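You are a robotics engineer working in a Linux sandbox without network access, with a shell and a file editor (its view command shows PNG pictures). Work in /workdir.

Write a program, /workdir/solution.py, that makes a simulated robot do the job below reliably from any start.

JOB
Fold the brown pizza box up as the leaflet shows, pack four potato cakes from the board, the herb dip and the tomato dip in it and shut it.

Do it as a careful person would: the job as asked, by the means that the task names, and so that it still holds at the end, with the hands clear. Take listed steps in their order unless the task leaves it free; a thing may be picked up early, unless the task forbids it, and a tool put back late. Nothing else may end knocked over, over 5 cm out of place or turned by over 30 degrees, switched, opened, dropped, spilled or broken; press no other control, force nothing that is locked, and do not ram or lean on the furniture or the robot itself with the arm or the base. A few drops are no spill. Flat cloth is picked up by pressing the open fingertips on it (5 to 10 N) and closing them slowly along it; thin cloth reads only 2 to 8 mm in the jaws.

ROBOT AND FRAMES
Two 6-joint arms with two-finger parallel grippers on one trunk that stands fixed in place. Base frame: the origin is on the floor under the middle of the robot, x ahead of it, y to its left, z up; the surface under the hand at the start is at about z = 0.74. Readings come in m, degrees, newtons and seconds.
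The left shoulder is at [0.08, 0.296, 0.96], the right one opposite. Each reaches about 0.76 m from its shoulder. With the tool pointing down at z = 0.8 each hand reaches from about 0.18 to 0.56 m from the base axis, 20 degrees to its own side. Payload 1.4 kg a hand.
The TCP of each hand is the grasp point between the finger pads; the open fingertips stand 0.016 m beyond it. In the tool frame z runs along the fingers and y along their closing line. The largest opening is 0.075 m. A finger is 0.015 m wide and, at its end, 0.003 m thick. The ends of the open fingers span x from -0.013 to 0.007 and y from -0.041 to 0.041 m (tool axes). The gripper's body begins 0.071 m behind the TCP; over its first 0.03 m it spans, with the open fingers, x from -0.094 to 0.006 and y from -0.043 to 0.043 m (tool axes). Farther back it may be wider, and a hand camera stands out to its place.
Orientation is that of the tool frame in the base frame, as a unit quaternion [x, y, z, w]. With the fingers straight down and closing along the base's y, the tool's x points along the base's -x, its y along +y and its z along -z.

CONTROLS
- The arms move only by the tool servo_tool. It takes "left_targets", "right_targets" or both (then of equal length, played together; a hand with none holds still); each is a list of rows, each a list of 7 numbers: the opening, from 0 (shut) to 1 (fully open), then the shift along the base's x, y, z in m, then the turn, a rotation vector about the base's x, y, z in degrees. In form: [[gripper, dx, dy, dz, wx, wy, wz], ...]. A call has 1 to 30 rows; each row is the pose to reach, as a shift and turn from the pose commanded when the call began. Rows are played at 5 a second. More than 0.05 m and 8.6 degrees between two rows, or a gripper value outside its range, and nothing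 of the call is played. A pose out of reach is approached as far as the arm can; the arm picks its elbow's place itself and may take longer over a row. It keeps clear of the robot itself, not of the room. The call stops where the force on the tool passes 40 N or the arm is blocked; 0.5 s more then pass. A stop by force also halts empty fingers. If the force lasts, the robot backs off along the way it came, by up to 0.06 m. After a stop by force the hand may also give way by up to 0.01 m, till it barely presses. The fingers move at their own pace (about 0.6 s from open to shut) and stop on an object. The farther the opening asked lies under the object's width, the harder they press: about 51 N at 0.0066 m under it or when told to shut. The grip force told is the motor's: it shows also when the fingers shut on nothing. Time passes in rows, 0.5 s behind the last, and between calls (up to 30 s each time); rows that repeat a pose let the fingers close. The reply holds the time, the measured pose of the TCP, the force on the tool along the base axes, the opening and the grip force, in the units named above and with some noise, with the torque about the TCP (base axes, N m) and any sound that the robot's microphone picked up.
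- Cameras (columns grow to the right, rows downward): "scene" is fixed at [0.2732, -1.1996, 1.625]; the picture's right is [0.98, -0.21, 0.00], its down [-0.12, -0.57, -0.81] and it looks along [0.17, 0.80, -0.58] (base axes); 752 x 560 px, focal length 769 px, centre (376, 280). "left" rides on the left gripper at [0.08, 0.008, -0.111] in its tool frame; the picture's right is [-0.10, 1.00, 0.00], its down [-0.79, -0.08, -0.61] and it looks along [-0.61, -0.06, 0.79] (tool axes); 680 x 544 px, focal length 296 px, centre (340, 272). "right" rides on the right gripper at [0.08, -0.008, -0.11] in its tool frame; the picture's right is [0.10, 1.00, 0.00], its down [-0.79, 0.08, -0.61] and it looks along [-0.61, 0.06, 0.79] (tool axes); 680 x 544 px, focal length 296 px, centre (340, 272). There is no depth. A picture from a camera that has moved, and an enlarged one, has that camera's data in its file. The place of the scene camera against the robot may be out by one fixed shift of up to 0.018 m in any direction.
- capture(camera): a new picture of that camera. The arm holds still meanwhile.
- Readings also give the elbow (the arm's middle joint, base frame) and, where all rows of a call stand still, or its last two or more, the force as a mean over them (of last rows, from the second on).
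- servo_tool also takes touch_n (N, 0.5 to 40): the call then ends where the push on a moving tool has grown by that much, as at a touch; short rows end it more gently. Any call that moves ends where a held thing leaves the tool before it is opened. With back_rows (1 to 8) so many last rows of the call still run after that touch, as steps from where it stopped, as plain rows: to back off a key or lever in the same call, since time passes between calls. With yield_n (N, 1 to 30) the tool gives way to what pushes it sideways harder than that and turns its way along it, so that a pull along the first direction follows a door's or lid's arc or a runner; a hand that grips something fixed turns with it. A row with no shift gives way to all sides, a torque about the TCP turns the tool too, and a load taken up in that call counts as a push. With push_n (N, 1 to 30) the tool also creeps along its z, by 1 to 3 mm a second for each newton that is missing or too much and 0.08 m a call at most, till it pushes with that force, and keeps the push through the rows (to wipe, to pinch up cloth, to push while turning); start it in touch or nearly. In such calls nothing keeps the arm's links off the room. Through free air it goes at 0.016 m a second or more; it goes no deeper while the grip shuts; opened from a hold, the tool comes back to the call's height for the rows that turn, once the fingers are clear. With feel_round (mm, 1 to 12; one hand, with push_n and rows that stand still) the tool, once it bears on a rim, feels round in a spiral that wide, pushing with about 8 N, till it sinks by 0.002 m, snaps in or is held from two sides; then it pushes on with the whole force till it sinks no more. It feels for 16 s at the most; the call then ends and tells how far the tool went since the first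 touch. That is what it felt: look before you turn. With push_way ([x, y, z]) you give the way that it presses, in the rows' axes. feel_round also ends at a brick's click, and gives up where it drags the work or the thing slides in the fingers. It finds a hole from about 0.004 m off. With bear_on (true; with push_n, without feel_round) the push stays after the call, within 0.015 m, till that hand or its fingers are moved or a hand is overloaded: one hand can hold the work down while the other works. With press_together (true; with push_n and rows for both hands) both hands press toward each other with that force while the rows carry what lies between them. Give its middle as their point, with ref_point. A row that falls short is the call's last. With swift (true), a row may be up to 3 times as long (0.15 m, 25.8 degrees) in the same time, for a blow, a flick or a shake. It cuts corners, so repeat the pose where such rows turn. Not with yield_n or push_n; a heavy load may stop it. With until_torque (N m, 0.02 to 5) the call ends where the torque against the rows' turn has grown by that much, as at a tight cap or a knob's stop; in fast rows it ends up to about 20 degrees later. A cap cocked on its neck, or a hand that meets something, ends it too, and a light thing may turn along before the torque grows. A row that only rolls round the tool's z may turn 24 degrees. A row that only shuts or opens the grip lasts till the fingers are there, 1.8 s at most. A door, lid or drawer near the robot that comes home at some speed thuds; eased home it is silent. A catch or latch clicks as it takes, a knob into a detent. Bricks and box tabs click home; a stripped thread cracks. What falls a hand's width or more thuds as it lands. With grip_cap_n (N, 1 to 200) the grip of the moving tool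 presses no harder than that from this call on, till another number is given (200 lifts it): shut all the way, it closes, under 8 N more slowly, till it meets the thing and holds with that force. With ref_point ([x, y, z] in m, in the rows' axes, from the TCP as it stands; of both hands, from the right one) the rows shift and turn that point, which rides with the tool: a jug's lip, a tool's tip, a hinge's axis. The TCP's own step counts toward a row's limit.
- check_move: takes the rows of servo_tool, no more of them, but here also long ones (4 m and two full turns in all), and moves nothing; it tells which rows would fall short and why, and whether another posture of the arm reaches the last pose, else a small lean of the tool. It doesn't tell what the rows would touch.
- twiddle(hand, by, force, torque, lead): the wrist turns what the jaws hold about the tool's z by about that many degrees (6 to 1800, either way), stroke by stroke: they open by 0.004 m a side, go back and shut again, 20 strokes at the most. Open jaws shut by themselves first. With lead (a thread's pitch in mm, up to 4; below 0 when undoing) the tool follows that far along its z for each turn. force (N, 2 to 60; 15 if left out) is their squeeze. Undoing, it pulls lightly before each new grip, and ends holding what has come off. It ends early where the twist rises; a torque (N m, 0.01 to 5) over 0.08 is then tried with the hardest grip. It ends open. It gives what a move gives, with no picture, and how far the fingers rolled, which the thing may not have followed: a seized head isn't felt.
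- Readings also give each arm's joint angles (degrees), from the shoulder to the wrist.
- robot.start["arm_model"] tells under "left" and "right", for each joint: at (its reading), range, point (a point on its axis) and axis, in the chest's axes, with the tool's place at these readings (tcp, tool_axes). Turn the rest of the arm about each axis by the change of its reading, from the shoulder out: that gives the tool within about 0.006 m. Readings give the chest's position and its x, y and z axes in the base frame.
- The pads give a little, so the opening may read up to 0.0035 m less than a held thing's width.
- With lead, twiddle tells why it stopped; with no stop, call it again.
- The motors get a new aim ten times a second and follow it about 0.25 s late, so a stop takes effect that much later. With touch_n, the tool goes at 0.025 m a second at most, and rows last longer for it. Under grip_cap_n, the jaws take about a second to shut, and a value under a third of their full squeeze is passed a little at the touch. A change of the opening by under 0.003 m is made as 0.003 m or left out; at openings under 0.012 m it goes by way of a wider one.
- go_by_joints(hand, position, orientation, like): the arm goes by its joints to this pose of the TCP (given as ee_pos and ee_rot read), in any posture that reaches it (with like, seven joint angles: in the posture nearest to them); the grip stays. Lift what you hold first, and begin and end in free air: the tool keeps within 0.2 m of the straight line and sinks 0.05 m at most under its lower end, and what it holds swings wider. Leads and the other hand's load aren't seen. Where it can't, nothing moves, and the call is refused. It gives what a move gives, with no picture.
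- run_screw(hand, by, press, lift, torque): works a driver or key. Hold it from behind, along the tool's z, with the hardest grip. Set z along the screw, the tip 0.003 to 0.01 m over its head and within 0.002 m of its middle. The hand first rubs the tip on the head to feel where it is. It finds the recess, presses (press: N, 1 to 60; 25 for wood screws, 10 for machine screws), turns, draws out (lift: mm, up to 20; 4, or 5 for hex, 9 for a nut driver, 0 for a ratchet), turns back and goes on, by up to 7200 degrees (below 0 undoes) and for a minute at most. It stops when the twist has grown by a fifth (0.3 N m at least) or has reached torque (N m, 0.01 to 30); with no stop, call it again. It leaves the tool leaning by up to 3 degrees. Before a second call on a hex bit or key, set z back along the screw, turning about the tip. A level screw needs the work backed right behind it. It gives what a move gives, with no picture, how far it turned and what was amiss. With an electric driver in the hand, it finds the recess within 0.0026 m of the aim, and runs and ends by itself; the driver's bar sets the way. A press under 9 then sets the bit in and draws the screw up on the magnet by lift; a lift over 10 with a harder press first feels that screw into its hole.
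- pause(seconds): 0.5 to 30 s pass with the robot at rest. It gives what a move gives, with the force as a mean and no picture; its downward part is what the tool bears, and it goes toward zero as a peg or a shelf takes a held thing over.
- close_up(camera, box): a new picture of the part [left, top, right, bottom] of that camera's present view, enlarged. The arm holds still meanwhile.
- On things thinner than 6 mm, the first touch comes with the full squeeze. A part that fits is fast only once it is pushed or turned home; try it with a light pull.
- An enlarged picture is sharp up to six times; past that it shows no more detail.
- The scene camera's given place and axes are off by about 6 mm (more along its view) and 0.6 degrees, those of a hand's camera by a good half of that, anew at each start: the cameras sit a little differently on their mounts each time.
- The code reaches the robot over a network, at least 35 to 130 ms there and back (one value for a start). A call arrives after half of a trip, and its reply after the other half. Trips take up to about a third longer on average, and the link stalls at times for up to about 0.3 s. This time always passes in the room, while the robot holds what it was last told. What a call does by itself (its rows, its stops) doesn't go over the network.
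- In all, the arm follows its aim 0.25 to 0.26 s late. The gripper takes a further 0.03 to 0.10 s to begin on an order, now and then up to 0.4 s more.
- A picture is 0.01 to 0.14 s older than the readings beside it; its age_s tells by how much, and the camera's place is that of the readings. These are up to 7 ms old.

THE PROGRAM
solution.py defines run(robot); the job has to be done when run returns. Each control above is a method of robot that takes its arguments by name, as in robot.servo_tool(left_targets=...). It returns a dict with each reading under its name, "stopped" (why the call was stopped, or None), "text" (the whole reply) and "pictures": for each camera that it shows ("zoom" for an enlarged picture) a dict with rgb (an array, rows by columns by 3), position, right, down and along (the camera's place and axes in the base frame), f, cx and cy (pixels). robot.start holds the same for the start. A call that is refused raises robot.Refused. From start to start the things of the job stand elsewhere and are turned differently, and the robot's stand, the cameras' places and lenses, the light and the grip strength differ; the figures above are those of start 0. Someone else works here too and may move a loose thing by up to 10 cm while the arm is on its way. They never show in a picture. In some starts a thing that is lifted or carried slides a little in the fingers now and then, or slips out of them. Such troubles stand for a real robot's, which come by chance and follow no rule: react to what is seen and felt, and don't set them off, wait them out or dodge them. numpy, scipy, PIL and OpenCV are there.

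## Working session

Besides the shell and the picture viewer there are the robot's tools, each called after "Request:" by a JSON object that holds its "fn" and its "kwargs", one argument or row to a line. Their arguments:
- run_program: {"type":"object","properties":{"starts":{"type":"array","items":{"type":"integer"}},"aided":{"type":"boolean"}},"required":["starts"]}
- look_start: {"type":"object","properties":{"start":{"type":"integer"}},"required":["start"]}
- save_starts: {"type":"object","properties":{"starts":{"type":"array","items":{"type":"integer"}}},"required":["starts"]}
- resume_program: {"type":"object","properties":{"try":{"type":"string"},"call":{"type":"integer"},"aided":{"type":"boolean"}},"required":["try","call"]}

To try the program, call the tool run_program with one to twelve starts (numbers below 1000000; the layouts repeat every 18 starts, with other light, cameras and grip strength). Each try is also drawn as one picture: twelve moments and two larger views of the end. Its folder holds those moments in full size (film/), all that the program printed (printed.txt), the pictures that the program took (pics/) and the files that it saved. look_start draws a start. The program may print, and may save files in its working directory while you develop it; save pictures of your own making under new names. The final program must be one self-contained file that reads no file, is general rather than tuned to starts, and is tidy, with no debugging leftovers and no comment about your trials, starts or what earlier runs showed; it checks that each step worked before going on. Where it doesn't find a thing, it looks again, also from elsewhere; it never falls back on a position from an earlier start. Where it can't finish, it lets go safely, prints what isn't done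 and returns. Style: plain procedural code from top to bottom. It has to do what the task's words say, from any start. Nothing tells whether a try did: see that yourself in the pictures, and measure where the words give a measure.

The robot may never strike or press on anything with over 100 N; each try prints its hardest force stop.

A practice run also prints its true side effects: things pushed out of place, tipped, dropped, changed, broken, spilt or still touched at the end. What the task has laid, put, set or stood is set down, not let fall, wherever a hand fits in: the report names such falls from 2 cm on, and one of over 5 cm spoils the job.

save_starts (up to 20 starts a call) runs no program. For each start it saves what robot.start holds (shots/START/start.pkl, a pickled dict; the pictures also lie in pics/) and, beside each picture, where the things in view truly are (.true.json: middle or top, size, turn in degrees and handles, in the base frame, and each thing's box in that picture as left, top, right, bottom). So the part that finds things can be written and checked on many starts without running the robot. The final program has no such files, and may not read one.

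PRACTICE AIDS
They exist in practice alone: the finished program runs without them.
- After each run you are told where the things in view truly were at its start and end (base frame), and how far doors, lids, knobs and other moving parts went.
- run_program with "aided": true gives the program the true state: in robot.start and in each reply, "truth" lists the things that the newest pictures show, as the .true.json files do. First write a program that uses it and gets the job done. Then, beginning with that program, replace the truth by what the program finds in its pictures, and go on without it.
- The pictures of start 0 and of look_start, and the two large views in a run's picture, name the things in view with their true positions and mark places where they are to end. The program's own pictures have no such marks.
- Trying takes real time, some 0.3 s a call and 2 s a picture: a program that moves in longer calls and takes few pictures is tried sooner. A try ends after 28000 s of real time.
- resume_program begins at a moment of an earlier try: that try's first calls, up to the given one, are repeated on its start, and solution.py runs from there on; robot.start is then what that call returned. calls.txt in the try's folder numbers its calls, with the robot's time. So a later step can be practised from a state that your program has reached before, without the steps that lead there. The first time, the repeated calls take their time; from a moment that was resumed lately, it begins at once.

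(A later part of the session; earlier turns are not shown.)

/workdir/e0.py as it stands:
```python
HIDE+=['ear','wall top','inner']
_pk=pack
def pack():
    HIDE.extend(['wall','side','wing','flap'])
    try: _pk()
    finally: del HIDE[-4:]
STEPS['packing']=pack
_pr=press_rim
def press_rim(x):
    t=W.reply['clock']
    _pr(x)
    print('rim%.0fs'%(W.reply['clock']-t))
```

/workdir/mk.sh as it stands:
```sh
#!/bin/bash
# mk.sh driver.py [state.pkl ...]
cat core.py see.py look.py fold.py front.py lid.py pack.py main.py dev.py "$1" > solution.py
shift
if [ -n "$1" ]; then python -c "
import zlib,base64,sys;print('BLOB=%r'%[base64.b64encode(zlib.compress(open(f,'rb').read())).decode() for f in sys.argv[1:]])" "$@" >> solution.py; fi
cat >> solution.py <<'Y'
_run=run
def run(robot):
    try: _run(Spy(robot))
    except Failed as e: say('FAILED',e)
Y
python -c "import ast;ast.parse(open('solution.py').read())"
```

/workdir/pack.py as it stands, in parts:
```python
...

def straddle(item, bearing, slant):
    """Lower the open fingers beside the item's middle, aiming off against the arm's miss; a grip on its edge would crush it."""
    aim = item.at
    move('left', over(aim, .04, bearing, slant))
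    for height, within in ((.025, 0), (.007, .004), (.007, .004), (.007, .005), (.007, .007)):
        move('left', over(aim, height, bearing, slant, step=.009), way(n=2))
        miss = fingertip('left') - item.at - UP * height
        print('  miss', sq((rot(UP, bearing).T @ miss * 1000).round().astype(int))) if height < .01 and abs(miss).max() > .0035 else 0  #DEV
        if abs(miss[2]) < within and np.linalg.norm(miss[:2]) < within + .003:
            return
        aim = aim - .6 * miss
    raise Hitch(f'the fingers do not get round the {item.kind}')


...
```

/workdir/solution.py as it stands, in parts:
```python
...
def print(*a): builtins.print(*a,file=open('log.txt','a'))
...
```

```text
truly, at the end (base frame, m): brown pizza box middle [0.423, -0.271, 0.741], turned -177.0 degrees; potato cake middle [0.529, 0.287, 0.758], turned 1.0 degrees; brown pizza box inside top [0.423, -0.273, 0.743], turned -177.0 degrees; potato cake middle [0.529, 0.2, 0.758], turned 141.0 degrees; potato cake middle [0.443, 0.283, 0.758], turned 71.0 degrees; potato cake middle [0.443, 0.195, 0.758], turned -149.0 degrees; herb dip middle [0.531, 0.109, 0.761], turned -179.0 degrees; tomato dip middle [0.445, 0.107, 0.761], turned -179.0 degrees; brown pizza box right side middle [0.315, -0.276, 0.765], turned to 64.8 degrees (shut 90.0, open 0.0); brown pizza box right back ear middle [0.321, -0.403, 0.765], turned to 0.1 degrees (shut 90.0, open 0.0); brown pizza box back wall middle [0.428, -0.398, 0.741], turned to 0.1 degrees (shut 90.0, open 0.0); brown pizza box right front ear middle [0.309, -0.149, 0.765], turned to 0.0 degrees (shut 90.0, open 0.0); brown pizza box front wall middle [0.417, -0.144, 0.742], turned to 0.1 degrees (shut 90.0, open 0.0); brown pizza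 box left side middle [0.545, -0.266, 0.742], turned to 0.2 degrees (shut 90.0, open 0.0); brown pizza box wall top middle [0.415, -0.115, 0.742], turned to 2.5 degrees (shut 90.0, open 0.0); brown pizza box right lid wing middle [0.322, -0.529, 0.742], turned to 0.0 degrees (shut 90.0, open 0.0)
truly, parts that move: brown pizza box right front ear turns from 90 (shut) to 0 (open) degrees: -0 at the start, -0 to 0.2 on the way, 0 at the end; brown pizza box right side turns from 90 (shut) to 0 (open) degrees: 0 at the start, 0 to 128.4 on the way, 64.8 at the end; brown pizza box front wall turns from 90 (shut) to 0 (open) degrees: -0 at the start, -1.1 to 0.3 on the way, 0.1 at the end; brown pizza box wall top turns from 90 (shut) to 0 (open) degrees: -0 at the start, -0 to 12.2 on the way, 2.5 at the end; brown pizza box inner wall turns from 90 (shut) to 0 (open) degrees: 0 at the start, 0 to 47.7 on the way, 19.1 at the end; brown pizza box right back ear turns from 90 (shut) to 0 (open) degrees: 0 at the start, 0 to 0.1 on the way, 0.1 at the end; brown pizza box left front ear turns from 90 (shut) to 0 (open) degrees: -0 at the start, -0 to 0.1 on the way, 0.1 at the end; brown pizza box back wall turns from 90 (shut) to 0 (open) degrees: -0 at the start, -0 to 0.3 on the way, 0.1 at the end
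food 80; Traceback (most recent call last):
  File "<frozen runpy>", line 203, in _run_module_as_main
  File "<frozen runpy>", line 88, in _run_code
  File "solution.py", line 1773, in run
    try: _run(Spy(robot))
         ~~~~^^^^^^^^^^^^
  File "solution.py", line 1638, in run
    carry_out(STEPS[to_do[0]])
    ~~~~~~~~~^^^^^^^^^^^^^^^^^
  File "solution.py", line 1625, in carry_out
    if try_to(step):
       ~~~~~~^^^^^^
  File "solution.py", line 810, in try_to
    step(*args)
    ~~~~^^^^^^^
  File "solution.py", line 1587, in fold_sides
    raise_flap(name, y, 80.5, 74)
    ~~~~~~~~~~^^^^^^^^^^^^^^^^^^^
  File "solution.py", line 1019, in raise_flap
    smooth = try_to(turn_over, s) if name == 'far side' else try_to(fold_over, s, inside, (158 if is_side else 168) if inside > .037 else 137)
                                                             ~~~~~~^^^^^^^^^^^^^^^^^^^^^^^^^^^^^^^^^^^^^^^^^^^^^^^^^^^^^^^^^^^^^^^^^^^^^^^^^^^
  File "solution.py", line 810, in try_to
    step(*args)
    ~~~~^^^^^^^
  File "solution.py", line 969, in fold_over
    easing = [pose(*straddle(s, landed, a), drawn=drawn(goal), push=-np.interp(a, (90, goal), (8, press)) * UP, turn=6.5)
                    ~~~~~~~~^^^^^^^^^^^^^^
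  File "solution.py", line 1462, in straddle
    aim = item.at
          ^^^^^^^
AttributeError: 'types.SimpleNamespace' object has no attribute 'at'

start 129: the program crashed; ended at 351 s after 235 calls; force stops 0; side effects: cake box is still touched; picture: runs/156_start129/film.png
truly, at the start (base frame, m): brown pizza box middle [0.457, -0.194, 0.741], turned 170.0 degrees; potato cake middle [0.482, 0.121, 0.758], turned -156.0 degrees; brown pizza box inside top [0.457, -0.195, 0.743], turned 170.0 degrees; potato cake middle [0.421, 0.182, 0.758], turned 134.0 degrees; potato cake middle [0.485, 0.242, 0.758], turned -86.0 degrees; potato cake middle [0.546, 0.181, 0.758], turned -16.0 degrees; herb dip middle [0.55, 0.305, 0.761], turned -46.0 degrees; tomato dip middle [0.609, 0.243, 0.761], turned -46.0 degrees; brown pizza box right front ear middle [0.359, -0.047, 0.741], turned to -0.0 degrees (shut 90.0, open 0.0); brown pizza box right side middle [0.337, -0.173, 0.741], turned to 0.0 degrees (shut 90.0, open 0.0); board middle [0.516, 0.213, 0.744], turned -46.0 degrees; brown pizza box front wall middle [0.479, -0.068, 0.741], turned to -0.0 degrees (shut 90.0, open 0.0); brown pizza box wall top middle [0.484, -0.04, 0.741], turned to -0.0 degrees (shut 90.0, open 0.0); brown pizza box inner wall middle [0.489, -0.012, 0.741], turned to 0.0 degrees (shut 90.0, open 0.0); brown pizza box right back ear middle [0.316, -0.298, 0.741], turned to 0.0 degrees (shut 90.0, open 0.0); brown pizza box left front ear middle [0.599, -0.089, 0.741], turned to -0.0 degrees (shut 90.0, open 0.0)
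truly, at the end (base frame, m): brown pizza box middle [0.415, -0.281, 0.741], turned -176.0 degrees; potato cake middle [0.482, 0.121, 0.758], turned -156.0 degrees; brown pizza box inside top [0.415, -0.283, 0.743], turned -176.0 degrees; potato cake middle [0.421, 0.182, 0.758], turned 134.0 degrees; potato cake middle [0.485, 0.242, 0.758], turned -86.0 degrees; potato cake middle [0.546, 0.181, 0.758], turned -16.0 degrees; herb dip middle [0.55, 0.305, 0.761], turned -46.0 degrees; tomato dip middle [0.609, 0.243, 0.761], turned -46.0 degrees; brown pizza box right side middle [0.309, -0.289, 0.765], turned to 67.4 degrees (shut 90.0, open 0.0); brown pizza box right back ear middle [0.319, -0.415, 0.765], turned to 0.1 degrees (shut 90.0, open 0.0); brown pizza box back wall middle [0.425, -0.408, 0.741], turned to 0.1 degrees (shut 90.0, open 0.0); brown pizza box right front ear middle [0.299, -0.162, 0.765], turned to -0.7 degrees (shut 90.0, open 0.0); brown pizza box front wall middle [0.405, -0.154, 0.742], turned to 0.1 degrees (shut 90.0, open 0.0); brown pizza box left side middle [0.537, -0.272, 0.742], turned to 0.2 degrees (shut 90.0, open 0.0); brown pizza box wall top middle [0.403, -0.125, 0.742], turned to 7.6 degrees (shut 90.0, open 0.0); brown pizza box right lid wing middle [0.322, -0.542, 0.742], turned to 0.1 degrees (shut 90.0, open 0.0)
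truly, parts that move: brown pizza box right front ear turns from 90 (shut) to 0 (open) degrees: -0 at the start, -0.7 to 0.3 on the way, -0.7 at the end; brown pizza box right side turns from 90 (shut) to 0 (open) degrees: 0 at the start, 0 to 129.2 on the way, 67.4 at the end; brown pizza box front wall turns from 90 (shut) to 0 (open) degrees: -0 at the start, -0.2 to 0.3 on the way, 0.1 at the end; brown pizza box wall top turns from 90 (shut) to 0 (open) degrees: -0 at the start, -0 to 22.3 on the way, 7.6 at the end; brown pizza box inner wall turns from 90 (shut) to 0 (open) degrees: 0 at the start, -0.6 to 35.8 on the way, 12.5 at the end; brown pizza box right back ear turns from 90 (shut) to 0 (open) degrees: 0 at the start, 0 to 0.1 on the way, 0.1 at the end; brown pizza box left front ear turns from 90 (shut) to 0 (open) degrees: -0 at the start, -0 to 0.5 on the way, 0.5 at the end; brown pizza box right lid wing turns from 90 (shut) to 0 (open) degrees: 0 at the start, 0 to 0.1 on the way, 0.1 at the end
food 79; Traceback (most recent call last):
  File "<frozen runpy>", line 203, in _run_module_as_main
  File "<frozen runpy>", line 88, in _run_code
  File "solution.py", line 1773, in run
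    try: _run(Spy(robot))
         ~~~~^^^^^^^^^^^^
  File "solution.py", line 1638, in run
    carry_out(STEPS[to_do[0]])
    ~~~~~~~~~^^^^^^^^^^^^^^^^^
  File "solution.py", line 1625, in carry_out
    if try_to(step):
       ~~~~~~^^^^^^
  File "solution.py", line 810, in try_to
    step(*args)
    ~~~~^^^^^^^
  File "solution.py", line 1587, in fold_sides
    raise_flap(name, y, 80.5, 74)
    ~~~~~~~~~~^^^^^^^^^^^^^^^^^^^
  File "solution.py", line 1019, in raise_flap
    smooth = try_to(turn_over, s) if name == 'far side' else try_to(fold_over, s, inside, (158 if is_side else 168) if inside > .037 else 137)
                                                             ~~~~~~^^^^^^^^^^^^^^^^^^^^^^^^^^^^^^^^^^^^^^^^^^^^^^^^^^^^^^^^^^^^^^^^^^^^^^^^^^^
  File "solution.py", line 810, in try_to
    step(*args)
    ~~~~^^^^^^^
  File "solution.py", line 969, in fold_over
    easing = [pose(*straddle(s, landed, a), drawn=drawn(goal), push=-np.interp(a, (90, goal), (8, press)) * UP, turn=6.5)
                    ~~~~~~~~^^^^^^^^^^^^^^
  File "solution.py", line 1462, in straddle
    aim = item.at
          ^^^^^^^
AttributeError: 'types.SimpleNamespace' object has no attribute 'at'
```

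```bash
cd /workdir && sed -i 's/straddle(item, bearing, slant)/lower_round(item, bearing, slant)/' pack.py && cat >> final.sh <<'Y'
python - <<'P'
import ast,collections
t=ast.parse(open('solution.py').read())
c=collections.Counter([n.name for n in t.body if isinstance(n,(ast.FunctionDef,ast.ClassDef))]+[x.id for n in t.body if isinstance(n,ast.Assign) for g in n.targets for x in ast.walk(g) if isinstance(x,ast.Name) and isinstance(x.ctx,ast.Store)])
print('DUPLICATES',[k for k,v in c.items() if v>1])
P
Y
./final.sh; grep -n "lower_round\|straddle" pack.py fold.py | cut -c1-100
./mk.sh e0.py
```

```text
unused top: []
1601 lines, longest 150
DUPLICATES ['carry']
pack.py:102:def lower_round(item, bearing, slant):
pack.py:134:    lower_round(item, bearing, slant)
fold.py:161:def straddle(s, inside, angle):
fold.py:193:    bent = lambda a: pose(*straddle(s, landed, a), drawn=drawn(a),
fold.py:195:    easing = [pose(*straddle(s, landed, a), drawn=drawn(goal), push=-np.interp(a, (90, g
```

Request:
{"fn": "run_program", "kwargs": {
  "starts": [117,118,119,120,121,122,123,125,126,127],
  "aided": true
}}

```text
start 117: the program crashed; ended at 432 s after 298 calls; force stops 0; side effects: none; picture: runs/157_start117/film.png
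truly, at the start (base frame, m): brown pizza box middle [0.489, -0.259, 0.741], turned 173.0 degrees; potato cake middle [0.404, 0.014, 0.758], turned 162.0 degrees; brown pizza box inside top [0.489, -0.261, 0.743], turned 173.0 degrees; potato cake middle [0.492, 0.016, 0.758], turned -58.0 degrees; potato cake middle [0.399, 0.1, 0.758], turned 92.0 degrees; potato cake middle [0.486, 0.101, 0.758], turned -128.0 degrees; herb dip middle [0.577, 0.105, 0.761], turned -88.0 degrees; tomato dip middle [0.58, 0.019, 0.761], turned -88.0 degrees; brown pizza box right front ear middle [0.384, -0.118, 0.741], turned to -0.0 degrees (shut 90.0, open 0.0); brown pizza box right side middle [0.368, -0.244, 0.741], turned to 0.0 degrees (shut 90.0, open 0.0); brown pizza box front wall middle [0.505, -0.133, 0.741], turned to -0.0 degrees (shut 90.0, open 0.0); brown pizza box wall top middle [0.509, -0.104, 0.741], turned to -0.0 degrees (shut 90.0, open 0.0); brown pizza box inner wall middle [0.512, -0.076, 0.741], turned to 0.0 degrees (shut 90.0, open 0.0); brown pizza box right back ear middle [0.352, -0.37, 0.741], turned to 0.0 degrees (shut 90.0, open 0.0); brown pizza box back wall middle [0.473, -0.386, 0.741], turned to -0.0 degrees (shut 90.0, open 0.0); board middle [0.49, 0.059, 0.744], turned -88.0 degrees
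truly, at the end (base frame, m): brown pizza box middle [0.429, -0.294, 0.741], turned 179.0 degrees; potato cake middle [0.404, 0.014, 0.758], turned 162.0 degrees; brown pizza box inside top [0.429, -0.296, 0.743], turned 179.0 degrees; potato cake middle [0.492, 0.016, 0.758], turned -58.0 degrees; potato cake middle [0.399, 0.1, 0.758], turned 92.0 degrees; potato cake middle [0.486, 0.101, 0.758], turned -128.0 degrees; herb dip middle [0.577, 0.105, 0.761], turned -88.0 degrees; tomato dip middle [0.58, 0.019, 0.761], turned -88.0 degrees; brown pizza box right side middle [0.328, -0.293, 0.767], turned to 78.6 degrees (shut 90.0, open 0.0); brown pizza box back wall middle [0.428, -0.421, 0.742], turned to 0.0 degrees (shut 90.0, open 0.0); brown pizza box right back ear middle [0.327, -0.42, 0.766], turned to -0.1 degrees (shut 90.0, open 0.0); brown pizza box left side middle [0.552, -0.295, 0.742], turned to 0.2 degrees (shut 90.0, open 0.0); brown pizza box left back ear middle [0.55, -0.422, 0.742], turned to 0.2 degrees (shut 90.0, open 0.0); brown pizza box front wall middle [0.431, -0.167, 0.742], turned to 0.2 degrees (shut 90.0, open 0.0); brown pizza box right front ear middle [0.329, -0.166, 0.766], turned to -0.7 degrees (shut 90.0, open 0.0); brown pizza box wall top middle [0.431, -0.138, 0.742], turned to 3.9 degrees (shut 90.0, open 0.0)
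truly, parts that move: brown pizza box right front ear turns from 90 (shut) to 0 (open) degrees: -0 at the start, -0.7 to 0.3 on the way, -0.7 at the end; brown pizza box right side turns from 90 (shut) to 0 (open) degrees: 0 at the start, 0 to 128.1 on the way, 78.6 at the end; brown pizza box front wall turns from 90 (shut) to 0 (open) degrees: -0 at the start, -1 to 0.3 on the way, 0.2 at the end; brown pizza box wall top turns from 90 (shut) to 0 (open) degrees: -0 at the start, -0 to 14.7 on the way, 3.9 at the end; brown pizza box inner wall turns from 90 (shut) to 0 (open) degrees: 0 at the start, -0.8 to 54 on the way, 22.4 at the end; brown pizza box right back ear turns from 90 (shut) to 0 (open) degrees: 0 at the start, -0.1 to 0.2 on the way, -0.1 at the end; brown pizza box back wall turns from 90 (shut) to 0 (open) degrees: -0 at the start, -0 to 0.3 on the way, 0 at the end; brown pizza box right lid wing turns from 90 (shut) to 0 (open) degrees: 0 at the start, 0 to 0.1 on the way, 0.1 at the end
food 82; Traceback (most recent call last):
  File "<frozen runpy>", line 203, in _run_module_as_main
  File "<frozen runpy>", line 88, in _run_code
  File "solution.py", line 1773, in run
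    try: _run(Spy(robot))
         ~~~~^^^^^^^^^^^^
  File "solution.py", line 1638, in run
    carry_out(STEPS[to_do[0]])
    ~~~~~~~~~^^^^^^^^^^^^^^^^^
  File "solution.py", line 1625, in carry_out
    if try_to(step):
       ~~~~~~^^^^^^
  File "solution.py", line 810, in try_to
    step(*args)
    ~~~~^^^^^^^
  File "solution.py", line 1587, in fold_sides
    raise_flap(name, y, 80.5, 74)
    ~~~~~~~~~~^^^^^^^^^^^^^^^^^^^
  File "solution.py", line 1012, in raise_flap
    place_box(x_for(name, 0 if lifting and name != 'flap' else .035), y, along, .015 if smooth else .006)
    ~~~~~~~~~^^^^^^^^^^^^^^^^^^^^^^^^^^^^^^^^^^^^^^^^^^^^^^^^^^^^^^^^^^^^^^^^^^^^^^^^^^^^^^^^^^^^^^^^^^^^
  File "solution.py", line 866, in place_box
    try_to(carry, goal)
    ~~~~~~^^^^^^^^^^^^^
  File "solution.py", line 810, in try_to
    step(*args)
    ~~~~^^^^^^^
  File "solution.py", line 1510, in carry
    move('left', *ways, holding=True)
    ~~~~^^^^^^^^^^^^^^^^^^^^^^^^^^^^^
  File "solution.py", line 264, in move
    if max(r.miss for r in rows) > .006:
       ~~~^^^^^^^^^^^^^^^^^^^^^^
ValueError: max() iterable argument is empty

start 118: the program crashed; ended at 443 s after 298 calls; force stops 1, the hardest at 40 N; side effects: none; picture: runs/157_start118/film.png
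truly, at the start (base frame, m): brown pizza box middle [0.489, -0.244, 0.741], turned 161.0 degrees; potato cake middle [0.381, 0.143, 0.758], turned 165.0 degrees; brown pizza box inside top [0.488, -0.245, 0.743], turned 161.0 degrees; potato cake middle [0.444, 0.085, 0.758], turned 95.0 degrees; potato cake middle [0.506, 0.146, 0.758], turned -45.0 degrees; potato cake middle [0.443, 0.205, 0.758], turned 25.0 degrees; herb dip middle [0.38, 0.019, 0.761], turned 135.0 degrees; tomato dip middle [0.319, 0.08, 0.761], turned 135.0 degrees; brown pizza box right front ear middle [0.414, -0.084, 0.741], turned to -0.0 degrees (shut 90.0, open 0.0); brown pizza box right side middle [0.373, -0.205, 0.741], turned to 0.0 degrees (shut 90.0, open 0.0); brown pizza box right back ear middle [0.333, -0.325, 0.741], turned to 0.0 degrees (shut 90.0, open 0.0); board middle [0.412, 0.112, 0.744], turned 135.0 degrees; brown pizza box front wall middle [0.53, -0.123, 0.741], turned to -0.0 degrees (shut 90.0, open 0.0); brown pizza box wall top middle [0.539, -0.096, 0.741], turned to -0.0 degrees (shut 90.0, open 0.0); brown pizza box inner wall middle [0.548, -0.069, 0.741], turned to 0.0 degrees (shut 90.0, open 0.0); brown pizza box back wall middle [0.449, -0.364, 0.741], turned to -0.0 degrees (shut 90.0, open 0.0)
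truly, at the end (base frame, m): brown pizza box middle [0.428, -0.288, 0.741], turned -180.0 degrees; potato cake middle [0.381, 0.143, 0.758], turned 165.0 degrees; brown pizza box inside top [0.428, -0.289, 0.743], turned -180.0 degrees; potato cake middle [0.444, 0.085, 0.758], turned 95.0 degrees; potato cake middle [0.506, 0.146, 0.758], turned -45.0 degrees; potato cake middle [0.443, 0.205, 0.758], turned 25.0 degrees; herb dip middle [0.38, 0.019, 0.761], turned 135.0 degrees; tomato dip middle [0.319, 0.08, 0.761], turned 135.0 degrees; brown pizza box right side middle [0.326, -0.288, 0.767], turned to 77.4 degrees (shut 90.0, open 0.0); brown pizza box right back ear middle [0.326, -0.414, 0.766], turned to -0.9 degrees (shut 90.0, open 0.0); brown pizza box back wall middle [0.429, -0.415, 0.741], turned to -0.0 degrees (shut 90.0, open 0.0); brown pizza box left side middle [0.551, -0.287, 0.742], turned to 0.5 degrees (shut 90.0, open 0.0); brown pizza box left back ear middle [0.551, -0.414, 0.742], turned to 0.2 degrees (shut 90.0, open 0.0); brown pizza box front wall middle [0.428, -0.16, 0.742], turned to 0.4 degrees (shut 90.0, open 0.0); brown pizza box right front ear middle [0.326, -0.16, 0.766], turned to -0.9 degrees (shut 90.0, open 0.0); brown pizza box wall top middle [0.428, -0.131, 0.742], turned to 4.6 degrees (shut 90.0, open 0.0)
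truly, parts that move: brown pizza box right front ear turns from 90 (shut) to 0 (open) degrees: -0 at the start, -1 to 0.5 on the way, -0.9 at the end; brown pizza box right side turns from 90 (shut) to 0 (open) degrees: 0 at the start, 0 to 126.3 on the way, 77.4 at the end; brown pizza box right back ear turns from 90 (shut) to 0 (open) degrees: 0 at the start, -0.9 to 0.3 on the way, -0.9 at the end; brown pizza box front wall turns from 90 (shut) to 0 (open) degrees: -0 at the start, -1.3 to 0.4 on the way, 0.4 at the end; brown pizza box wall top turns from 90 (shut) to 0 (open) degrees: -0 at the start, -0 to 14 on the way, 4.6 at the end; brown pizza box inner wall turns from 90 (shut) to 0 (open) degrees: 0 at the start, 0 to 43.6 on the way, 17.2 at the end; brown pizza box back wall turns from 90 (shut) to 0 (open) degrees: -0 at the start, -0 to 0.2 on the way, -0 at the end; brown pizza box right lid wing turns from 90 (shut) to 0 (open) degrees: 0 at the start, 0 to 0.1 on the way, 0.1 at the end
food 80; Traceback (most recent call last):
  File "<frozen runpy>", line 203, in _run_module_as_main
  File "<frozen runpy>", line 88, in _run_code
  File "solution.py", line 1773, in run
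    try: _run(Spy(robot))
         ~~~~^^^^^^^^^^^^
  File "solution.py", line 1638, in run
    carry_out(STEPS[to_do[0]])
    ~~~~~~~~~^^^^^^^^^^^^^^^^^
  File "solution.py", line 1625, in carry_out
    if try_to(step):
       ~~~~~~^^^^^^
  File "solution.py", line 810, in try_to
    step(*args)
    ~~~~^^^^^^^
  File "solution.py", line 1587, in fold_sides
    raise_flap(name, y, 80.5, 74)
    ~~~~~~~~~~^^^^^^^^^^^^^^^^^^^
  File "solution.py", line 1012, in raise_flap
    place_box(x_for(name, 0 if lifting and name != 'flap' else .035), y, along, .015 if smooth else .006)
    ~~~~~~~~~^^^^^^^^^^^^^^^^^^^^^^^^^^^^^^^^^^^^^^^^^^^^^^^^^^^^^^^^^^^^^^^^^^^^^^^^^^^^^^^^^^^^^^^^^^^^
  File "solution.py", line 866, in place_box
    try_to(carry, goal)
    ~~~~~~^^^^^^^^^^^^^
  File "solution.py", line 810, in try_to
    step(*args)
    ~~~~^^^^^^^
  File "solution.py", line 1510, in carry
    move('left', *ways, holding=True)
    ~~~~^^^^^^^^^^^^^^^^^^^^^^^^^^^^^
  File "solution.py", line 264, in move
    if max(r.miss for r in rows) > .006:
       ~~~^^^^^^^^^^^^^^^^^^^^^^
ValueError: max() iterable argument is empty

start 119: the program crashed; ended at 409 s after 285 calls; force stops 0; side effects: none; picture: runs/157_start119/film.png
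truly, at the start (base frame, m): brown pizza box middle [0.523, -0.253, 0.741], turned 150.0 degrees; potato cake middle [0.617, 0.015, 0.758], turned -104.0 degrees; brown pizza box inside top [0.522, -0.254, 0.743], turned 150.0 degrees; potato cake middle [0.551, 0.121, 0.758], turned 106.0 degrees; potato cake middle [0.636, 0.099, 0.758], turned -34.0 degrees; potato cake middle [0.533, 0.037, 0.758], turned 36.0 degrees; herb dip middle [0.444, 0.058, 0.761], turned 76.0 degrees; tomato dip middle [0.465, 0.142, 0.761], turned 76.0 degrees; brown pizza box right side middle [0.417, -0.191, 0.741], turned to 0.0 degrees (shut 90.0, open 0.0); brown pizza box right back ear middle [0.354, -0.301, 0.741], turned to 0.0 degrees (shut 90.0, open 0.0); brown pizza box right front ear middle [0.482, -0.081, 0.741], turned to -0.0 degrees (shut 90.0, open 0.0); brown pizza box back wall middle [0.459, -0.363, 0.741], turned to -0.0 degrees (shut 90.0, open 0.0); brown pizza box right lid wing middle [0.299, -0.414, 0.741], turned to 0.0 degrees (shut 90.0, open 0.0); brown pizza box front wall middle [0.587, -0.143, 0.741], turned to -0.0 degrees (shut 90.0, open 0.0); brown pizza box wall top middle [0.602, -0.118, 0.741], turned to -0.0 degrees (shut 90.0, open 0.0); brown pizza box inner wall middle [0.616, -0.093, 0.741], turned to 0.0 degrees (shut 90.0, open 0.0)
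truly, at the end (base frame, m): brown pizza box middle [0.405, -0.282, 0.741], turned 178.0 degrees; potato cake middle [0.617, 0.015, 0.758], turned -104.0 degrees; brown pizza box inside top [0.405, -0.284, 0.743], turned 178.0 degrees; potato cake middle [0.551, 0.121, 0.758], turned 106.0 degrees; potato cake middle [0.636, 0.099, 0.758], turned -34.0 degrees; potato cake middle [0.533, 0.037, 0.758], turned 36.0 degrees; herb dip middle [0.444, 0.058, 0.761], turned 76.0 degrees; tomato dip middle [0.465, 0.142, 0.761], turned 76.0 degrees; brown pizza box right side middle [0.302, -0.278, 0.766], turned to 76.3 degrees (shut 90.0, open 0.0); brown pizza box front wall middle [0.41, -0.155, 0.742], turned to 0.7 degrees (shut 90.0, open 0.0); brown pizza box back wall middle [0.4, -0.409, 0.741], turned to -0.0 degrees (shut 90.0, open 0.0); brown pizza box right front ear middle [0.307, -0.151, 0.766], turned to -0.8 degrees (shut 90.0, open 0.0); brown pizza box right back ear middle [0.297, -0.405, 0.766], turned to -0.5 degrees (shut 90.0, open 0.0); brown pizza box left side middle [0.527, -0.287, 0.742], turned to 0.1 degrees (shut 90.0, open 0.0); brown pizza box wall top middle [0.411, -0.126, 0.742], turned to -0.3 degrees (shut 90.0, open 0.0); brown pizza box inner wall middle [0.412, -0.101, 0.754], turned to 28.3 degrees (shut 90.0, open 0.0)
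truly, parts that move: brown pizza box right side turns from 90 (shut) to 0 (open) degrees: 0 at the start, 0 to 121.2 on the way, 76.3 at the end; brown pizza box right back ear turns from 90 (shut) to 0 (open) degrees: 0 at the start, -0.5 to 0.1 on the way, -0.5 at the end; brown pizza box right front ear turns from 90 (shut) to 0 (open) degrees: -0 at the start, -0.8 to 0.2 on the way, -0.8 at the end; brown pizza box back wall turns from 90 (shut) to 0 (open) degrees: -0 at the start, -0.1 to 0.2 on the way, -0 at the end; brown pizza box right lid wing turns from 90 (shut) to 0 (open) degrees: 0 at the start, 0 to 0 on the way, -0 at the end; brown pizza box front wall turns from 90 (shut) to 0 (open) degrees: -0 at the start, -0.2 to 0.9 on the way, 0.7 at the end; brown pizza box wall top turns from 90 (shut) to 0 (open) degrees: -0 at the start, -1 to 8.4 on the way, -0.3 at the end; brown pizza box inner wall turns from 90 (shut) to 0 (open) degrees: 0 at the start, 0 to 64.2 on the way, 28.3 at the end
food 79; Traceback (most recent call last):
  File "<frozen runpy>", line 203, in _run_module_as_main
  File "<frozen runpy>", line 88, in _run_code
  File "solution.py", line 1773, in run
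    try: _run(Spy(robot))
         ~~~~^^^^^^^^^^^^
  File "solution.py", line 1638, in run
    carry_out(STEPS[to_do[0]])
    ~~~~~~~~~^^^^^^^^^^^^^^^^^
  File "solution.py", line 1625, in carry_out
    if try_to(step):
       ~~~~~~^^^^^^
  File "solution.py", line 810, in try_to
    step(*args)
    ~~~~^^^^^^^
  File "solution.py", line 1587, in fold_sides
    raise_flap(name, y, 80.5, 74)
    ~~~~~~~~~~^^^^^^^^^^^^^^^^^^^
  File "solution.py", line 1012, in raise_flap
    place_box(x_for(name, 0 if lifting and name != 'flap' else .035), y, along, .015 if smooth else .006)
    ~~~~~~~~~^^^^^^^^^^^^^^^^^^^^^^^^^^^^^^^^^^^^^^^^^^^^^^^^^^^^^^^^^^^^^^^^^^^^^^^^^^^^^^^^^^^^^^^^^^^^
  File "solution.py", line 866, in place_box
    try_to(carry, goal)
    ~~~~~~^^^^^^^^^^^^^
  File "solution.py", line 810, in try_to
    step(*args)
    ~~~~^^^^^^^
  File "solution.py", line 1510, in carry
    move('left', *ways, holding=True)
    ~~~~^^^^^^^^^^^^^^^^^^^^^^^^^^^^^
  File "solution.py", line 264, in move
    if max(r.miss for r in rows) > .006:
       ~~~^^^^^^^^^^^^^^^^^^^^^^
ValueError: max() iterable argument is empty

start 120: the program crashed; ended at 378 s after 265 calls; force stops 0; side effects: none; picture: runs/157_start120/film.png
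truly, at the start (base frame, m): brown pizza box middle [0.483, -0.223, 0.741], turned 167.0 degrees; potato cake middle [0.544, 0.109, 0.758], turned -79.0 degrees; brown pizza box inside top [0.483, -0.225, 0.743], turned 167.0 degrees; potato cake middle [0.525, 0.193, 0.758], turned -9.0 degrees; potato cake middle [0.438, 0.176, 0.758], turned 131.0 degrees; potato cake middle [0.458, 0.093, 0.758], turned 61.0 degrees; herb dip middle [0.369, 0.074, 0.761], turned 101.0 degrees; tomato dip middle [0.352, 0.158, 0.761], turned 101.0 degrees; brown pizza box right front ear middle [0.393, -0.072, 0.741], turned to -0.0 degrees (shut 90.0, open 0.0); brown pizza box right side middle [0.364, -0.196, 0.741], turned to 0.0 degrees (shut 90.0, open 0.0); board middle [0.447, 0.133, 0.744], turned 101.0 degrees; brown pizza box front wall middle [0.511, -0.099, 0.741], turned to -0.0 degrees (shut 90.0, open 0.0); brown pizza box wall top middle [0.518, -0.071, 0.741], turned to -0.0 degrees (shut 90.0, open 0.0); brown pizza box right back ear middle [0.336, -0.32, 0.741], turned to 0.0 degrees (shut 90.0, open 0.0); brown pizza box inner wall middle [0.524, -0.043, 0.741], turned to 0.0 degrees (shut 90.0, open 0.0); brown pizza box back wall middle [0.455, -0.347, 0.741], turned to -0.0 degrees (shut 90.0, open 0.0)
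truly, at the end (base frame, m): brown pizza box middle [0.447, -0.278, 0.741], turned -179.0 degrees; potato cake middle [0.544, 0.109, 0.758], turned -79.0 degrees; brown pizza box inside top [0.447, -0.28, 0.743], turned -179.0 degrees; potato cake middle [0.525, 0.193, 0.758], turned -9.0 degrees; potato cake middle [0.438, 0.176, 0.758], turned 131.0 degrees; potato cake middle [0.458, 0.093, 0.758], turned 61.0 degrees; herb dip middle [0.369, 0.074, 0.761], turned 101.0 degrees; tomato dip middle [0.352, 0.158, 0.761], turned 101.0 degrees; brown pizza box right side middle [0.344, -0.28, 0.766], turned to 76.7 degrees (shut 90.0, open 0.0); brown pizza box right back ear middle [0.346, -0.407, 0.766], turned to -1.1 degrees (shut 90.0, open 0.0); brown pizza box back wall middle [0.449, -0.406, 0.741], turned to 0.0 degrees (shut 90.0, open 0.0); brown pizza box left side middle [0.569, -0.276, 0.742], turned to 0.2 degrees (shut 90.0, open 0.0); brown pizza box right front ear middle [0.342, -0.152, 0.766], turned to -1.1 degrees (shut 90.0, open 0.0); brown pizza box front wall middle [0.445, -0.151, 0.742], turned to 0.3 degrees (shut 90.0, open 0.0); brown pizza box left back ear middle [0.571, -0.403, 0.742], turned to 0.2 degrees (shut 90.0, open 0.0); brown pizza box wall top middle [0.444, -0.122, 0.742], turned to 4.6 degrees (shut 90.0, open 0.0)
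truly, parts that move: brown pizza box right front ear turns from 90 (shut) to 0 (open) degrees: -0 at the start, -1.1 to 0.2 on the way, -1.1 at the end; brown pizza box right side turns from 90 (shut) to 0 (open) degrees: 0 at the start, 0 to 128.4 on the way, 76.7 at the end; brown pizza box front wall turns from 90 (shut) to 0 (open) degrees: -0 at the start, -1 to 0.4 on the way, 0.3 at the end; brown pizza box wall top turns from 90 (shut) to 0 (open) degrees: -0 at the start, -0 to 16.2 on the way, 4.6 at the end; brown pizza box right back ear turns from 90 (shut) to 0 (open) degrees: 0 at the start, -1.1 to 0.2 on the way, -1.1 at the end; brown pizza box inner wall turns from 90 (shut) to 0 (open) degrees: 0 at the start, 0 to 52.7 on the way, 21.6 at the end; brown pizza box back wall turns from 90 (shut) to 0 (open) degrees: -0 at the start, -0 to 0.2 on the way, 0 at the end; brown pizza box right lid wing turns from 90 (shut) to 0 (open) degrees: 0 at the start, 0 to 0 on the way, 0 at the end
food 79; Traceback (most recent call last):
  File "<frozen runpy>", line 203, in _run_module_as_main
  File "<frozen runpy>", line 88, in _run_code
  File "solution.py", line 1773, in run
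    try: _run(Spy(robot))
         ~~~~^^^^^^^^^^^^
  File "solution.py", line 1638, in run
    carry_out(STEPS[to_do[0]])
    ~~~~~~~~~^^^^^^^^^^^^^^^^^
  File "solution.py", line 1625, in carry_out
    if try_to(step):
       ~~~~~~^^^^^^
  File "solution.py", line 810, in try_to
    step(*args)
    ~~~~^^^^^^^
  File "solution.py", line 1587, in fold_sides
    raise_flap(name, y, 80.5, 74)
    ~~~~~~~~~~^^^^^^^^^^^^^^^^^^^
  File "solution.py", line 1012, in raise_flap
    place_box(x_for(name, 0 if lifting and name != 'flap' else .035), y, along, .015 if smooth else .006)
    ~~~~~~~~~^^^^^^^^^^^^^^^^^^^^^^^^^^^^^^^^^^^^^^^^^^^^^^^^^^^^^^^^^^^^^^^^^^^^^^^^^^^^^^^^^^^^^^^^^^^^
  File "solution.py", line 866, in place_box
    try_to(carry, goal)
    ~~~~~~^^^^^^^^^^^^^
  File "solution.py", line 810, in try_to
    step(*args)
    ~~~~^^^^^^^
  File "solution.py", line 1510, in carry
    move('left', *ways, holding=True)
    ~~~~^^^^^^^^^^^^^^^^^^^^^^^^^^^^^
  File "solution.py", line 264, in move
    if max(r.miss for r in rows) > .006:
       ~~~^^^^^^^^^^^^^^^^^^^^^^
ValueError: max() iterable argument is empty

start 121: the program crashed; ended at 389 s after 264 calls; force stops 0; side effects: none; picture: runs/157_start121/film.png
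truly, at the start (base frame, m): brown pizza box middle [0.512, -0.174, 0.741], turned 177.0 degrees; potato cake middle [0.431, 0.198, 0.758], turned 97.0 degrees; brown pizza box inside top [0.512, -0.176, 0.743], turned 177.0 degrees; potato cake middle [0.517, 0.208, 0.758], turned -123.0 degrees; potato cake middle [0.531, 0.123, 0.758], turned -53.0 degrees; potato cake middle [0.444, 0.113, 0.758], turned 167.0 degrees; herb dip middle [0.607, 0.221, 0.761], turned -83.0 degrees; tomato dip middle [0.618, 0.136, 0.761], turned -83.0 degrees; brown pizza box right side middle [0.39, -0.167, 0.741], turned to 0.0 degrees (shut 90.0, open 0.0); brown pizza box right front ear middle [0.398, -0.04, 0.741], turned to -0.0 degrees (shut 90.0, open 0.0); brown pizza box right back ear middle [0.383, -0.293, 0.741], turned to 0.0 degrees (shut 90.0, open 0.0); brown pizza box front wall middle [0.52, -0.047, 0.741], turned to -0.0 degrees (shut 90.0, open 0.0); brown pizza box wall top middle [0.521, -0.018, 0.741], turned to -0.0 degrees (shut 90.0, open 0.0); brown pizza box inner wall middle [0.523, 0.01, 0.741], turned to 0.0 degrees (shut 90.0, open 0.0); brown pizza box back wall middle [0.504, -0.301, 0.741], turned to -0.0 degrees (shut 90.0, open 0.0); brown pizza box right lid wing middle [0.385, -0.42, 0.741], turned to 0.0 degrees (shut 90.0, open 0.0)
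truly, at the end (base frame, m): brown pizza box middle [0.432, -0.27, 0.741], turned -173.0 degrees; potato cake middle [0.431, 0.198, 0.758], turned 97.0 degrees; brown pizza box inside top [0.432, -0.272, 0.743], turned -173.0 degrees; potato cake middle [0.517, 0.208, 0.758], turned -123.0 degrees; potato cake middle [0.531, 0.123, 0.758], turned -53.0 degrees; potato cake middle [0.444, 0.113, 0.758], turned 167.0 degrees; herb dip middle [0.607, 0.221, 0.761], turned -83.0 degrees; tomato dip middle [0.618, 0.136, 0.761], turned -83.0 degrees; brown pizza box right side middle [0.332, -0.282, 0.767], turned to 78.9 degrees (shut 90.0, open 0.0); brown pizza box back wall middle [0.447, -0.396, 0.742], turned to 0.0 degrees (shut 90.0, open 0.0); brown pizza box right back ear middle [0.346, -0.408, 0.766], turned to -0.2 degrees (shut 90.0, open 0.0); brown pizza box left side middle [0.554, -0.255, 0.742], turned to 0.4 degrees (shut 90.0, open 0.0); brown pizza box left back ear middle [0.568, -0.381, 0.742], turned to 0.3 degrees (shut 90.0, open 0.0); brown pizza box front wall middle [0.417, -0.144, 0.741], turned to -0.0 degrees (shut 90.0, open 0.0); brown pizza box right front ear middle [0.316, -0.155, 0.766], turned to -0.5 degrees (shut 90.0, open 0.0); brown pizza box wall top middle [0.414, -0.115, 0.742], turned to 3.6 degrees (shut 90.0, open 0.0)
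truly, parts that move: brown pizza box right side turns from 90 (shut) to 0 (open) degrees: 0 at the start, 0 to 126.9 on the way, 78.9 at the end; brown pizza box right front ear turns from 90 (shut) to 0 (open) degrees: -0 at the start, -0.5 to 0.2 on the way, -0.5 at the end; brown pizza box right back ear turns from 90 (shut) to 0 (open) degrees: 0 at the start, -0.2 to 0.1 on the way, -0.2 at the end; brown pizza box front wall turns from 90 (shut) to 0 (open) degrees: -0 at the start, -0.8 to 0.3 on the way, -0 at the end; brown pizza box wall top turns from 90 (shut) to 0 (open) degrees: -0 at the start, -0 to 14.8 on the way, 3.6 at the end; brown pizza box inner wall turns from 90 (shut) to 0 (open) degrees: 0 at the start, -1.3 to 57.4 on the way, 25.5 at the end; brown pizza box back wall turns from 90 (shut) to 0 (open) degrees: -0 at the start, -0 to 0.2 on the way, 0 at the end; brown pizza box right lid wing turns from 90 (shut) to 0 (open) degrees: 0 at the start, 0 to 0 on the way, 0 at the end
food 80; Traceback (most recent call last):
  File "<frozen runpy>", line 203, in _run_module_as_main
  File "<frozen runpy>", line 88, in _run_code
  File "solution.py", line 1773, in run
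    try: _run(Spy(robot))
         ~~~~^^^^^^^^^^^^
  File "solution.py", line 1638, in run
    carry_out(STEPS[to_do[0]])
    ~~~~~~~~~^^^^^^^^^^^^^^^^^
  File "solution.py", line 1625, in carry_out
    if try_to(step):
       ~~~~~~^^^^^^
  File "solution.py", line 810, in try_to
    step(*args)
    ~~~~^^^^^^^
  File "solution.py", line 1587, in fold_sides
    raise_flap(name, y, 80.5, 74)
    ~~~~~~~~~~^^^^^^^^^^^^^^^^^^^
  File "solution.py", line 1012, in raise_flap
    place_box(x_for(name, 0 if lifting and name != 'flap' else .035), y, along, .015 if smooth else .006)
    ~~~~~~~~~^^^^^^^^^^^^^^^^^^^^^^^^^^^^^^^^^^^^^^^^^^^^^^^^^^^^^^^^^^^^^^^^^^^^^^^^^^^^^^^^^^^^^^^^^^^^
  File "solution.py", line 866, in place_box
    try_to(carry, goal)
    ~~~~~~^^^^^^^^^^^^^
  File "solution.py", line 810, in try_to
    step(*args)
    ~~~~^^^^^^^
  File "solution.py", line 1510, in carry
    move('left', *ways, holding=True)
    ~~~~^^^^^^^^^^^^^^^^^^^^^^^^^^^^^
  File "solution.py", line 264, in move
    if max(r.miss for r in rows) > .006:
       ~~~^^^^^^^^^^^^^^^^^^^^^^
ValueError: max() iterable argument is empty

start 122: the program crashed; ended at 340 s after 235 calls; force stops 0; side effects: none; picture: runs/157_start122/film.png
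truly, at the start (base frame, m): brown pizza box middle [0.469, -0.302, 0.741], turned 172.0 degrees; potato cake middle [0.533, 0.118, 0.758], turned 144.0 degrees; brown pizza box inside top [0.469, -0.303, 0.743], turned 172.0 degrees; potato cake middle [0.448, 0.109, 0.758], turned -146.0 degrees; potato cake middle [0.528, 0.205, 0.758], turned 4.0 degrees; potato cake middle [0.442, 0.197, 0.758], turned 74.0 degrees; herb dip middle [0.541, 0.028, 0.761], turned -176.0 degrees; tomato dip middle [0.455, 0.021, 0.761], turned -176.0 degrees; brown pizza box right front ear middle [0.365, -0.159, 0.741], turned to -0.0 degrees (shut 90.0, open 0.0); brown pizza box right side middle [0.348, -0.285, 0.741], turned to 0.0 degrees (shut 90.0, open 0.0); brown pizza box wall top middle [0.49, -0.147, 0.741], turned to -0.0 degrees (shut 90.0, open 0.0); brown pizza box front wall middle [0.486, -0.175, 0.741], turned to -0.0 degrees (shut 90.0, open 0.0); brown pizza box inner wall middle [0.494, -0.119, 0.741], turned to 0.0 degrees (shut 90.0, open 0.0); brown pizza box right back ear middle [0.332, -0.411, 0.741], turned to 0.0 degrees (shut 90.0, open 0.0); board middle [0.492, 0.112, 0.744], turned -176.0 degrees; brown pizza box left front ear middle [0.607, -0.191, 0.741], turned to -0.0 degrees (shut 90.0, open 0.0)
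truly, at the end (base frame, m): brown pizza box middle [0.442, -0.288, 0.741], turned -177.0 degrees; potato cake middle [0.533, 0.118, 0.758], turned 144.0 degrees; brown pizza box inside top [0.442, -0.289, 0.743], turned -177.0 degrees; potato cake middle [0.448, 0.109, 0.758], turned -146.0 degrees; potato cake middle [0.528, 0.205, 0.758], turned 4.0 degrees; potato cake middle [0.442, 0.197, 0.758], turned 74.0 degrees; herb dip middle [0.541, 0.028, 0.761], turned -176.0 degrees; tomato dip middle [0.455, 0.021, 0.761], turned -176.0 degrees; brown pizza box right side middle [0.339, -0.293, 0.766], turned to 75.5 degrees (shut 90.0, open 0.0); brown pizza box right back ear middle [0.345, -0.419, 0.766], turned to -1.2 degrees (shut 90.0, open 0.0); brown pizza box back wall middle [0.448, -0.415, 0.742], turned to 0.1 degrees (shut 90.0, open 0.0); brown pizza box left side middle [0.564, -0.282, 0.742], turned to 0.2 degrees (shut 90.0, open 0.0); brown pizza box right front ear middle [0.332, -0.165, 0.766], turned to -1.2 degrees (shut 90.0, open 0.0); brown pizza box front wall middle [0.436, -0.161, 0.742], turned to 0.3 degrees (shut 90.0, open 0.0); brown pizza box left back ear middle [0.57, -0.408, 0.742], turned to 0.3 degrees (shut 90.0, open 0.0); brown pizza box wall top middle [0.434, -0.132, 0.742], turned to 4.8 degrees (shut 90.0, open 0.0)
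truly, parts that move: brown pizza box right front ear turns from 90 (shut) to 0 (open) degrees: -0 at the start, -1.2 to 0.2 on the way, -1.2 at the end; brown pizza box right side turns from 90 (shut) to 0 (open) degrees: 0 at the start, 0 to 128.2 on the way, 75.5 at the end; brown pizza box wall top turns from 90 (shut) to 0 (open) degrees: -0 at the start, -0 to 16.6 on the way, 4.8 at the end; brown pizza box front wall turns from 90 (shut) to 0 (open) degrees: -0 at the start, -1 to 0.4 on the way, 0.3 at the end; brown pizza box inner wall turns from 90 (shut) to 0 (open) degrees: 0 at the start, -1.1 to 55.8 on the way, 23.5 at the end; brown pizza box right back ear turns from 90 (shut) to 0 (open) degrees: 0 at the start, -1.2 to 0.2 on the way, -1.2 at the end; brown pizza box left front ear turns from 90 (shut) to 0 (open) degrees: -0 at the start, -0 to 0.1 on the way, 0.1 at the end; brown pizza box right lid wing turns from 90 (shut) to 0 (open) degrees: 0 at the start, 0 to 0.1 on the way, 0.1 at the end
food 79; Traceback (most recent call last):
  File "<frozen runpy>", line 203, in _run_module_as_main
  File "<frozen runpy>", line 88, in _run_code
  File "solution.py", line 1773, in run
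    try: _run(Spy(robot))
         ~~~~^^^^^^^^^^^^
  File "solution.py", line 1638, in run
    carry_out(STEPS[to_do[0]])
    ~~~~~~~~~^^^^^^^^^^^^^^^^^
  File "solution.py", line 1625, in carry_out
    if try_to(step):
       ~~~~~~^^^^^^
  File "solution.py", line 810, in try_to
    step(*args)
    ~~~~^^^^^^^
  File "solution.py", line 1587, in fold_sides
    raise_flap(name, y, 80.5, 74)
    ~~~~~~~~~~^^^^^^^^^^^^^^^^^^^
  File "solution.py", line 1012, in raise_flap
    place_box(x_for(name, 0 if lifting and name != 'flap' else .035), y, along, .015 if smooth else .006)
    ~~~~~~~~~^^^^^^^^^^^^^^^^^^^^^^^^^^^^^^^^^^^^^^^^^^^^^^^^^^^^^^^^^^^^^^^^^^^^^^^^^^^^^^^^^^^^^^^^^^^^
  File "solution.py", line 866, in place_box
    try_to(carry, goal)
    ~~~~~~^^^^^^^^^^^^^
  File "solution.py", line 810, in try_to
    step(*args)
    ~~~~^^^^^^^
  File "solution.py", line 1510, in carry
    move('left', *ways, holding=True)
    ~~~~^^^^^^^^^^^^^^^^^^^^^^^^^^^^^
  File "solution.py", line 264, in move
    if max(r.miss for r in rows) > .006:
       ~~~^^^^^^^^^^^^^^^^^^^^^^
ValueError: max() iterable argument is empty

start 123: the program crashed; ended at 420 s after 281 calls; force stops 0; side effects: none; picture: runs/157_start123/film.png
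truly, at the start (base frame, m): brown pizza box middle [0.441, -0.233, 0.741], turned 154.0 degrees; potato cake middle [0.496, 0.167, 0.758], turned -61.0 degrees; brown pizza box inside top [0.441, -0.234, 0.743], turned 154.0 degrees; potato cake middle [0.453, 0.241, 0.758], turned 9.0 degrees; potato cake middle [0.419, 0.125, 0.758], turned 79.0 degrees; potato cake middle [0.375, 0.199, 0.758], turned 149.0 degrees; herb dip middle [0.34, 0.081, 0.761], turned 119.0 degrees; tomato dip middle [0.298, 0.156, 0.761], turned 119.0 degrees; brown pizza box right side middle [0.332, -0.178, 0.741], turned to 0.0 degrees (shut 90.0, open 0.0); brown pizza box right front ear middle [0.389, -0.064, 0.741], turned to -0.0 degrees (shut 90.0, open 0.0); brown pizza box front wall middle [0.498, -0.119, 0.741], turned to -0.0 degrees (shut 90.0, open 0.0); brown pizza box right back ear middle [0.276, -0.292, 0.741], turned to 0.0 degrees (shut 90.0, open 0.0); board middle [0.396, 0.161, 0.744], turned 119.0 degrees; brown pizza box wall top middle [0.511, -0.093, 0.741], turned to -0.0 degrees (shut 90.0, open 0.0); brown pizza box inner wall middle [0.524, -0.067, 0.741], turned to 0.0 degrees (shut 90.0, open 0.0); brown pizza box back wall middle [0.385, -0.347, 0.741], turned to -0.0 degrees (shut 90.0, open 0.0)
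truly, at the end (base frame, m): brown pizza box middle [0.43, -0.289, 0.741], turned 180.0 degrees; potato cake middle [0.496, 0.167, 0.758], turned -61.0 degrees; brown pizza box inside top [0.43, -0.29, 0.743], turned 180.0 degrees; potato cake middle [0.453, 0.241, 0.758], turned 9.0 degrees; potato cake middle [0.419, 0.125, 0.758], turned 79.0 degrees; potato cake middle [0.375, 0.199, 0.758], turned 149.0 degrees; herb dip middle [0.34, 0.081, 0.761], turned 119.0 degrees; tomato dip middle [0.298, 0.156, 0.761], turned 119.0 degrees; brown pizza box right side middle [0.328, -0.288, 0.767], turned to 78.5 degrees (shut 90.0, open 0.0); brown pizza box back wall middle [0.429, -0.416, 0.742], turned to 0.0 degrees (shut 90.0, open 0.0); brown pizza box right back ear middle [0.327, -0.415, 0.766], turned to -0.3 degrees (shut 90.0, open 0.0); brown pizza box left side middle [0.552, -0.289, 0.742], turned to 0.2 degrees (shut 90.0, open 0.0); brown pizza box left back ear middle [0.551, -0.416, 0.742], turned to 0.3 degrees (shut 90.0, open 0.0); brown pizza box front wall middle [0.43, -0.161, 0.742], turned to 0.4 degrees (shut 90.0, open 0.0); brown pizza box right front ear middle [0.328, -0.161, 0.766], turned to -0.8 degrees (shut 90.0, open 0.0); brown pizza box wall top middle [0.431, -0.133, 0.742], turned to 6.0 degrees (shut 90.0, open 0.0)
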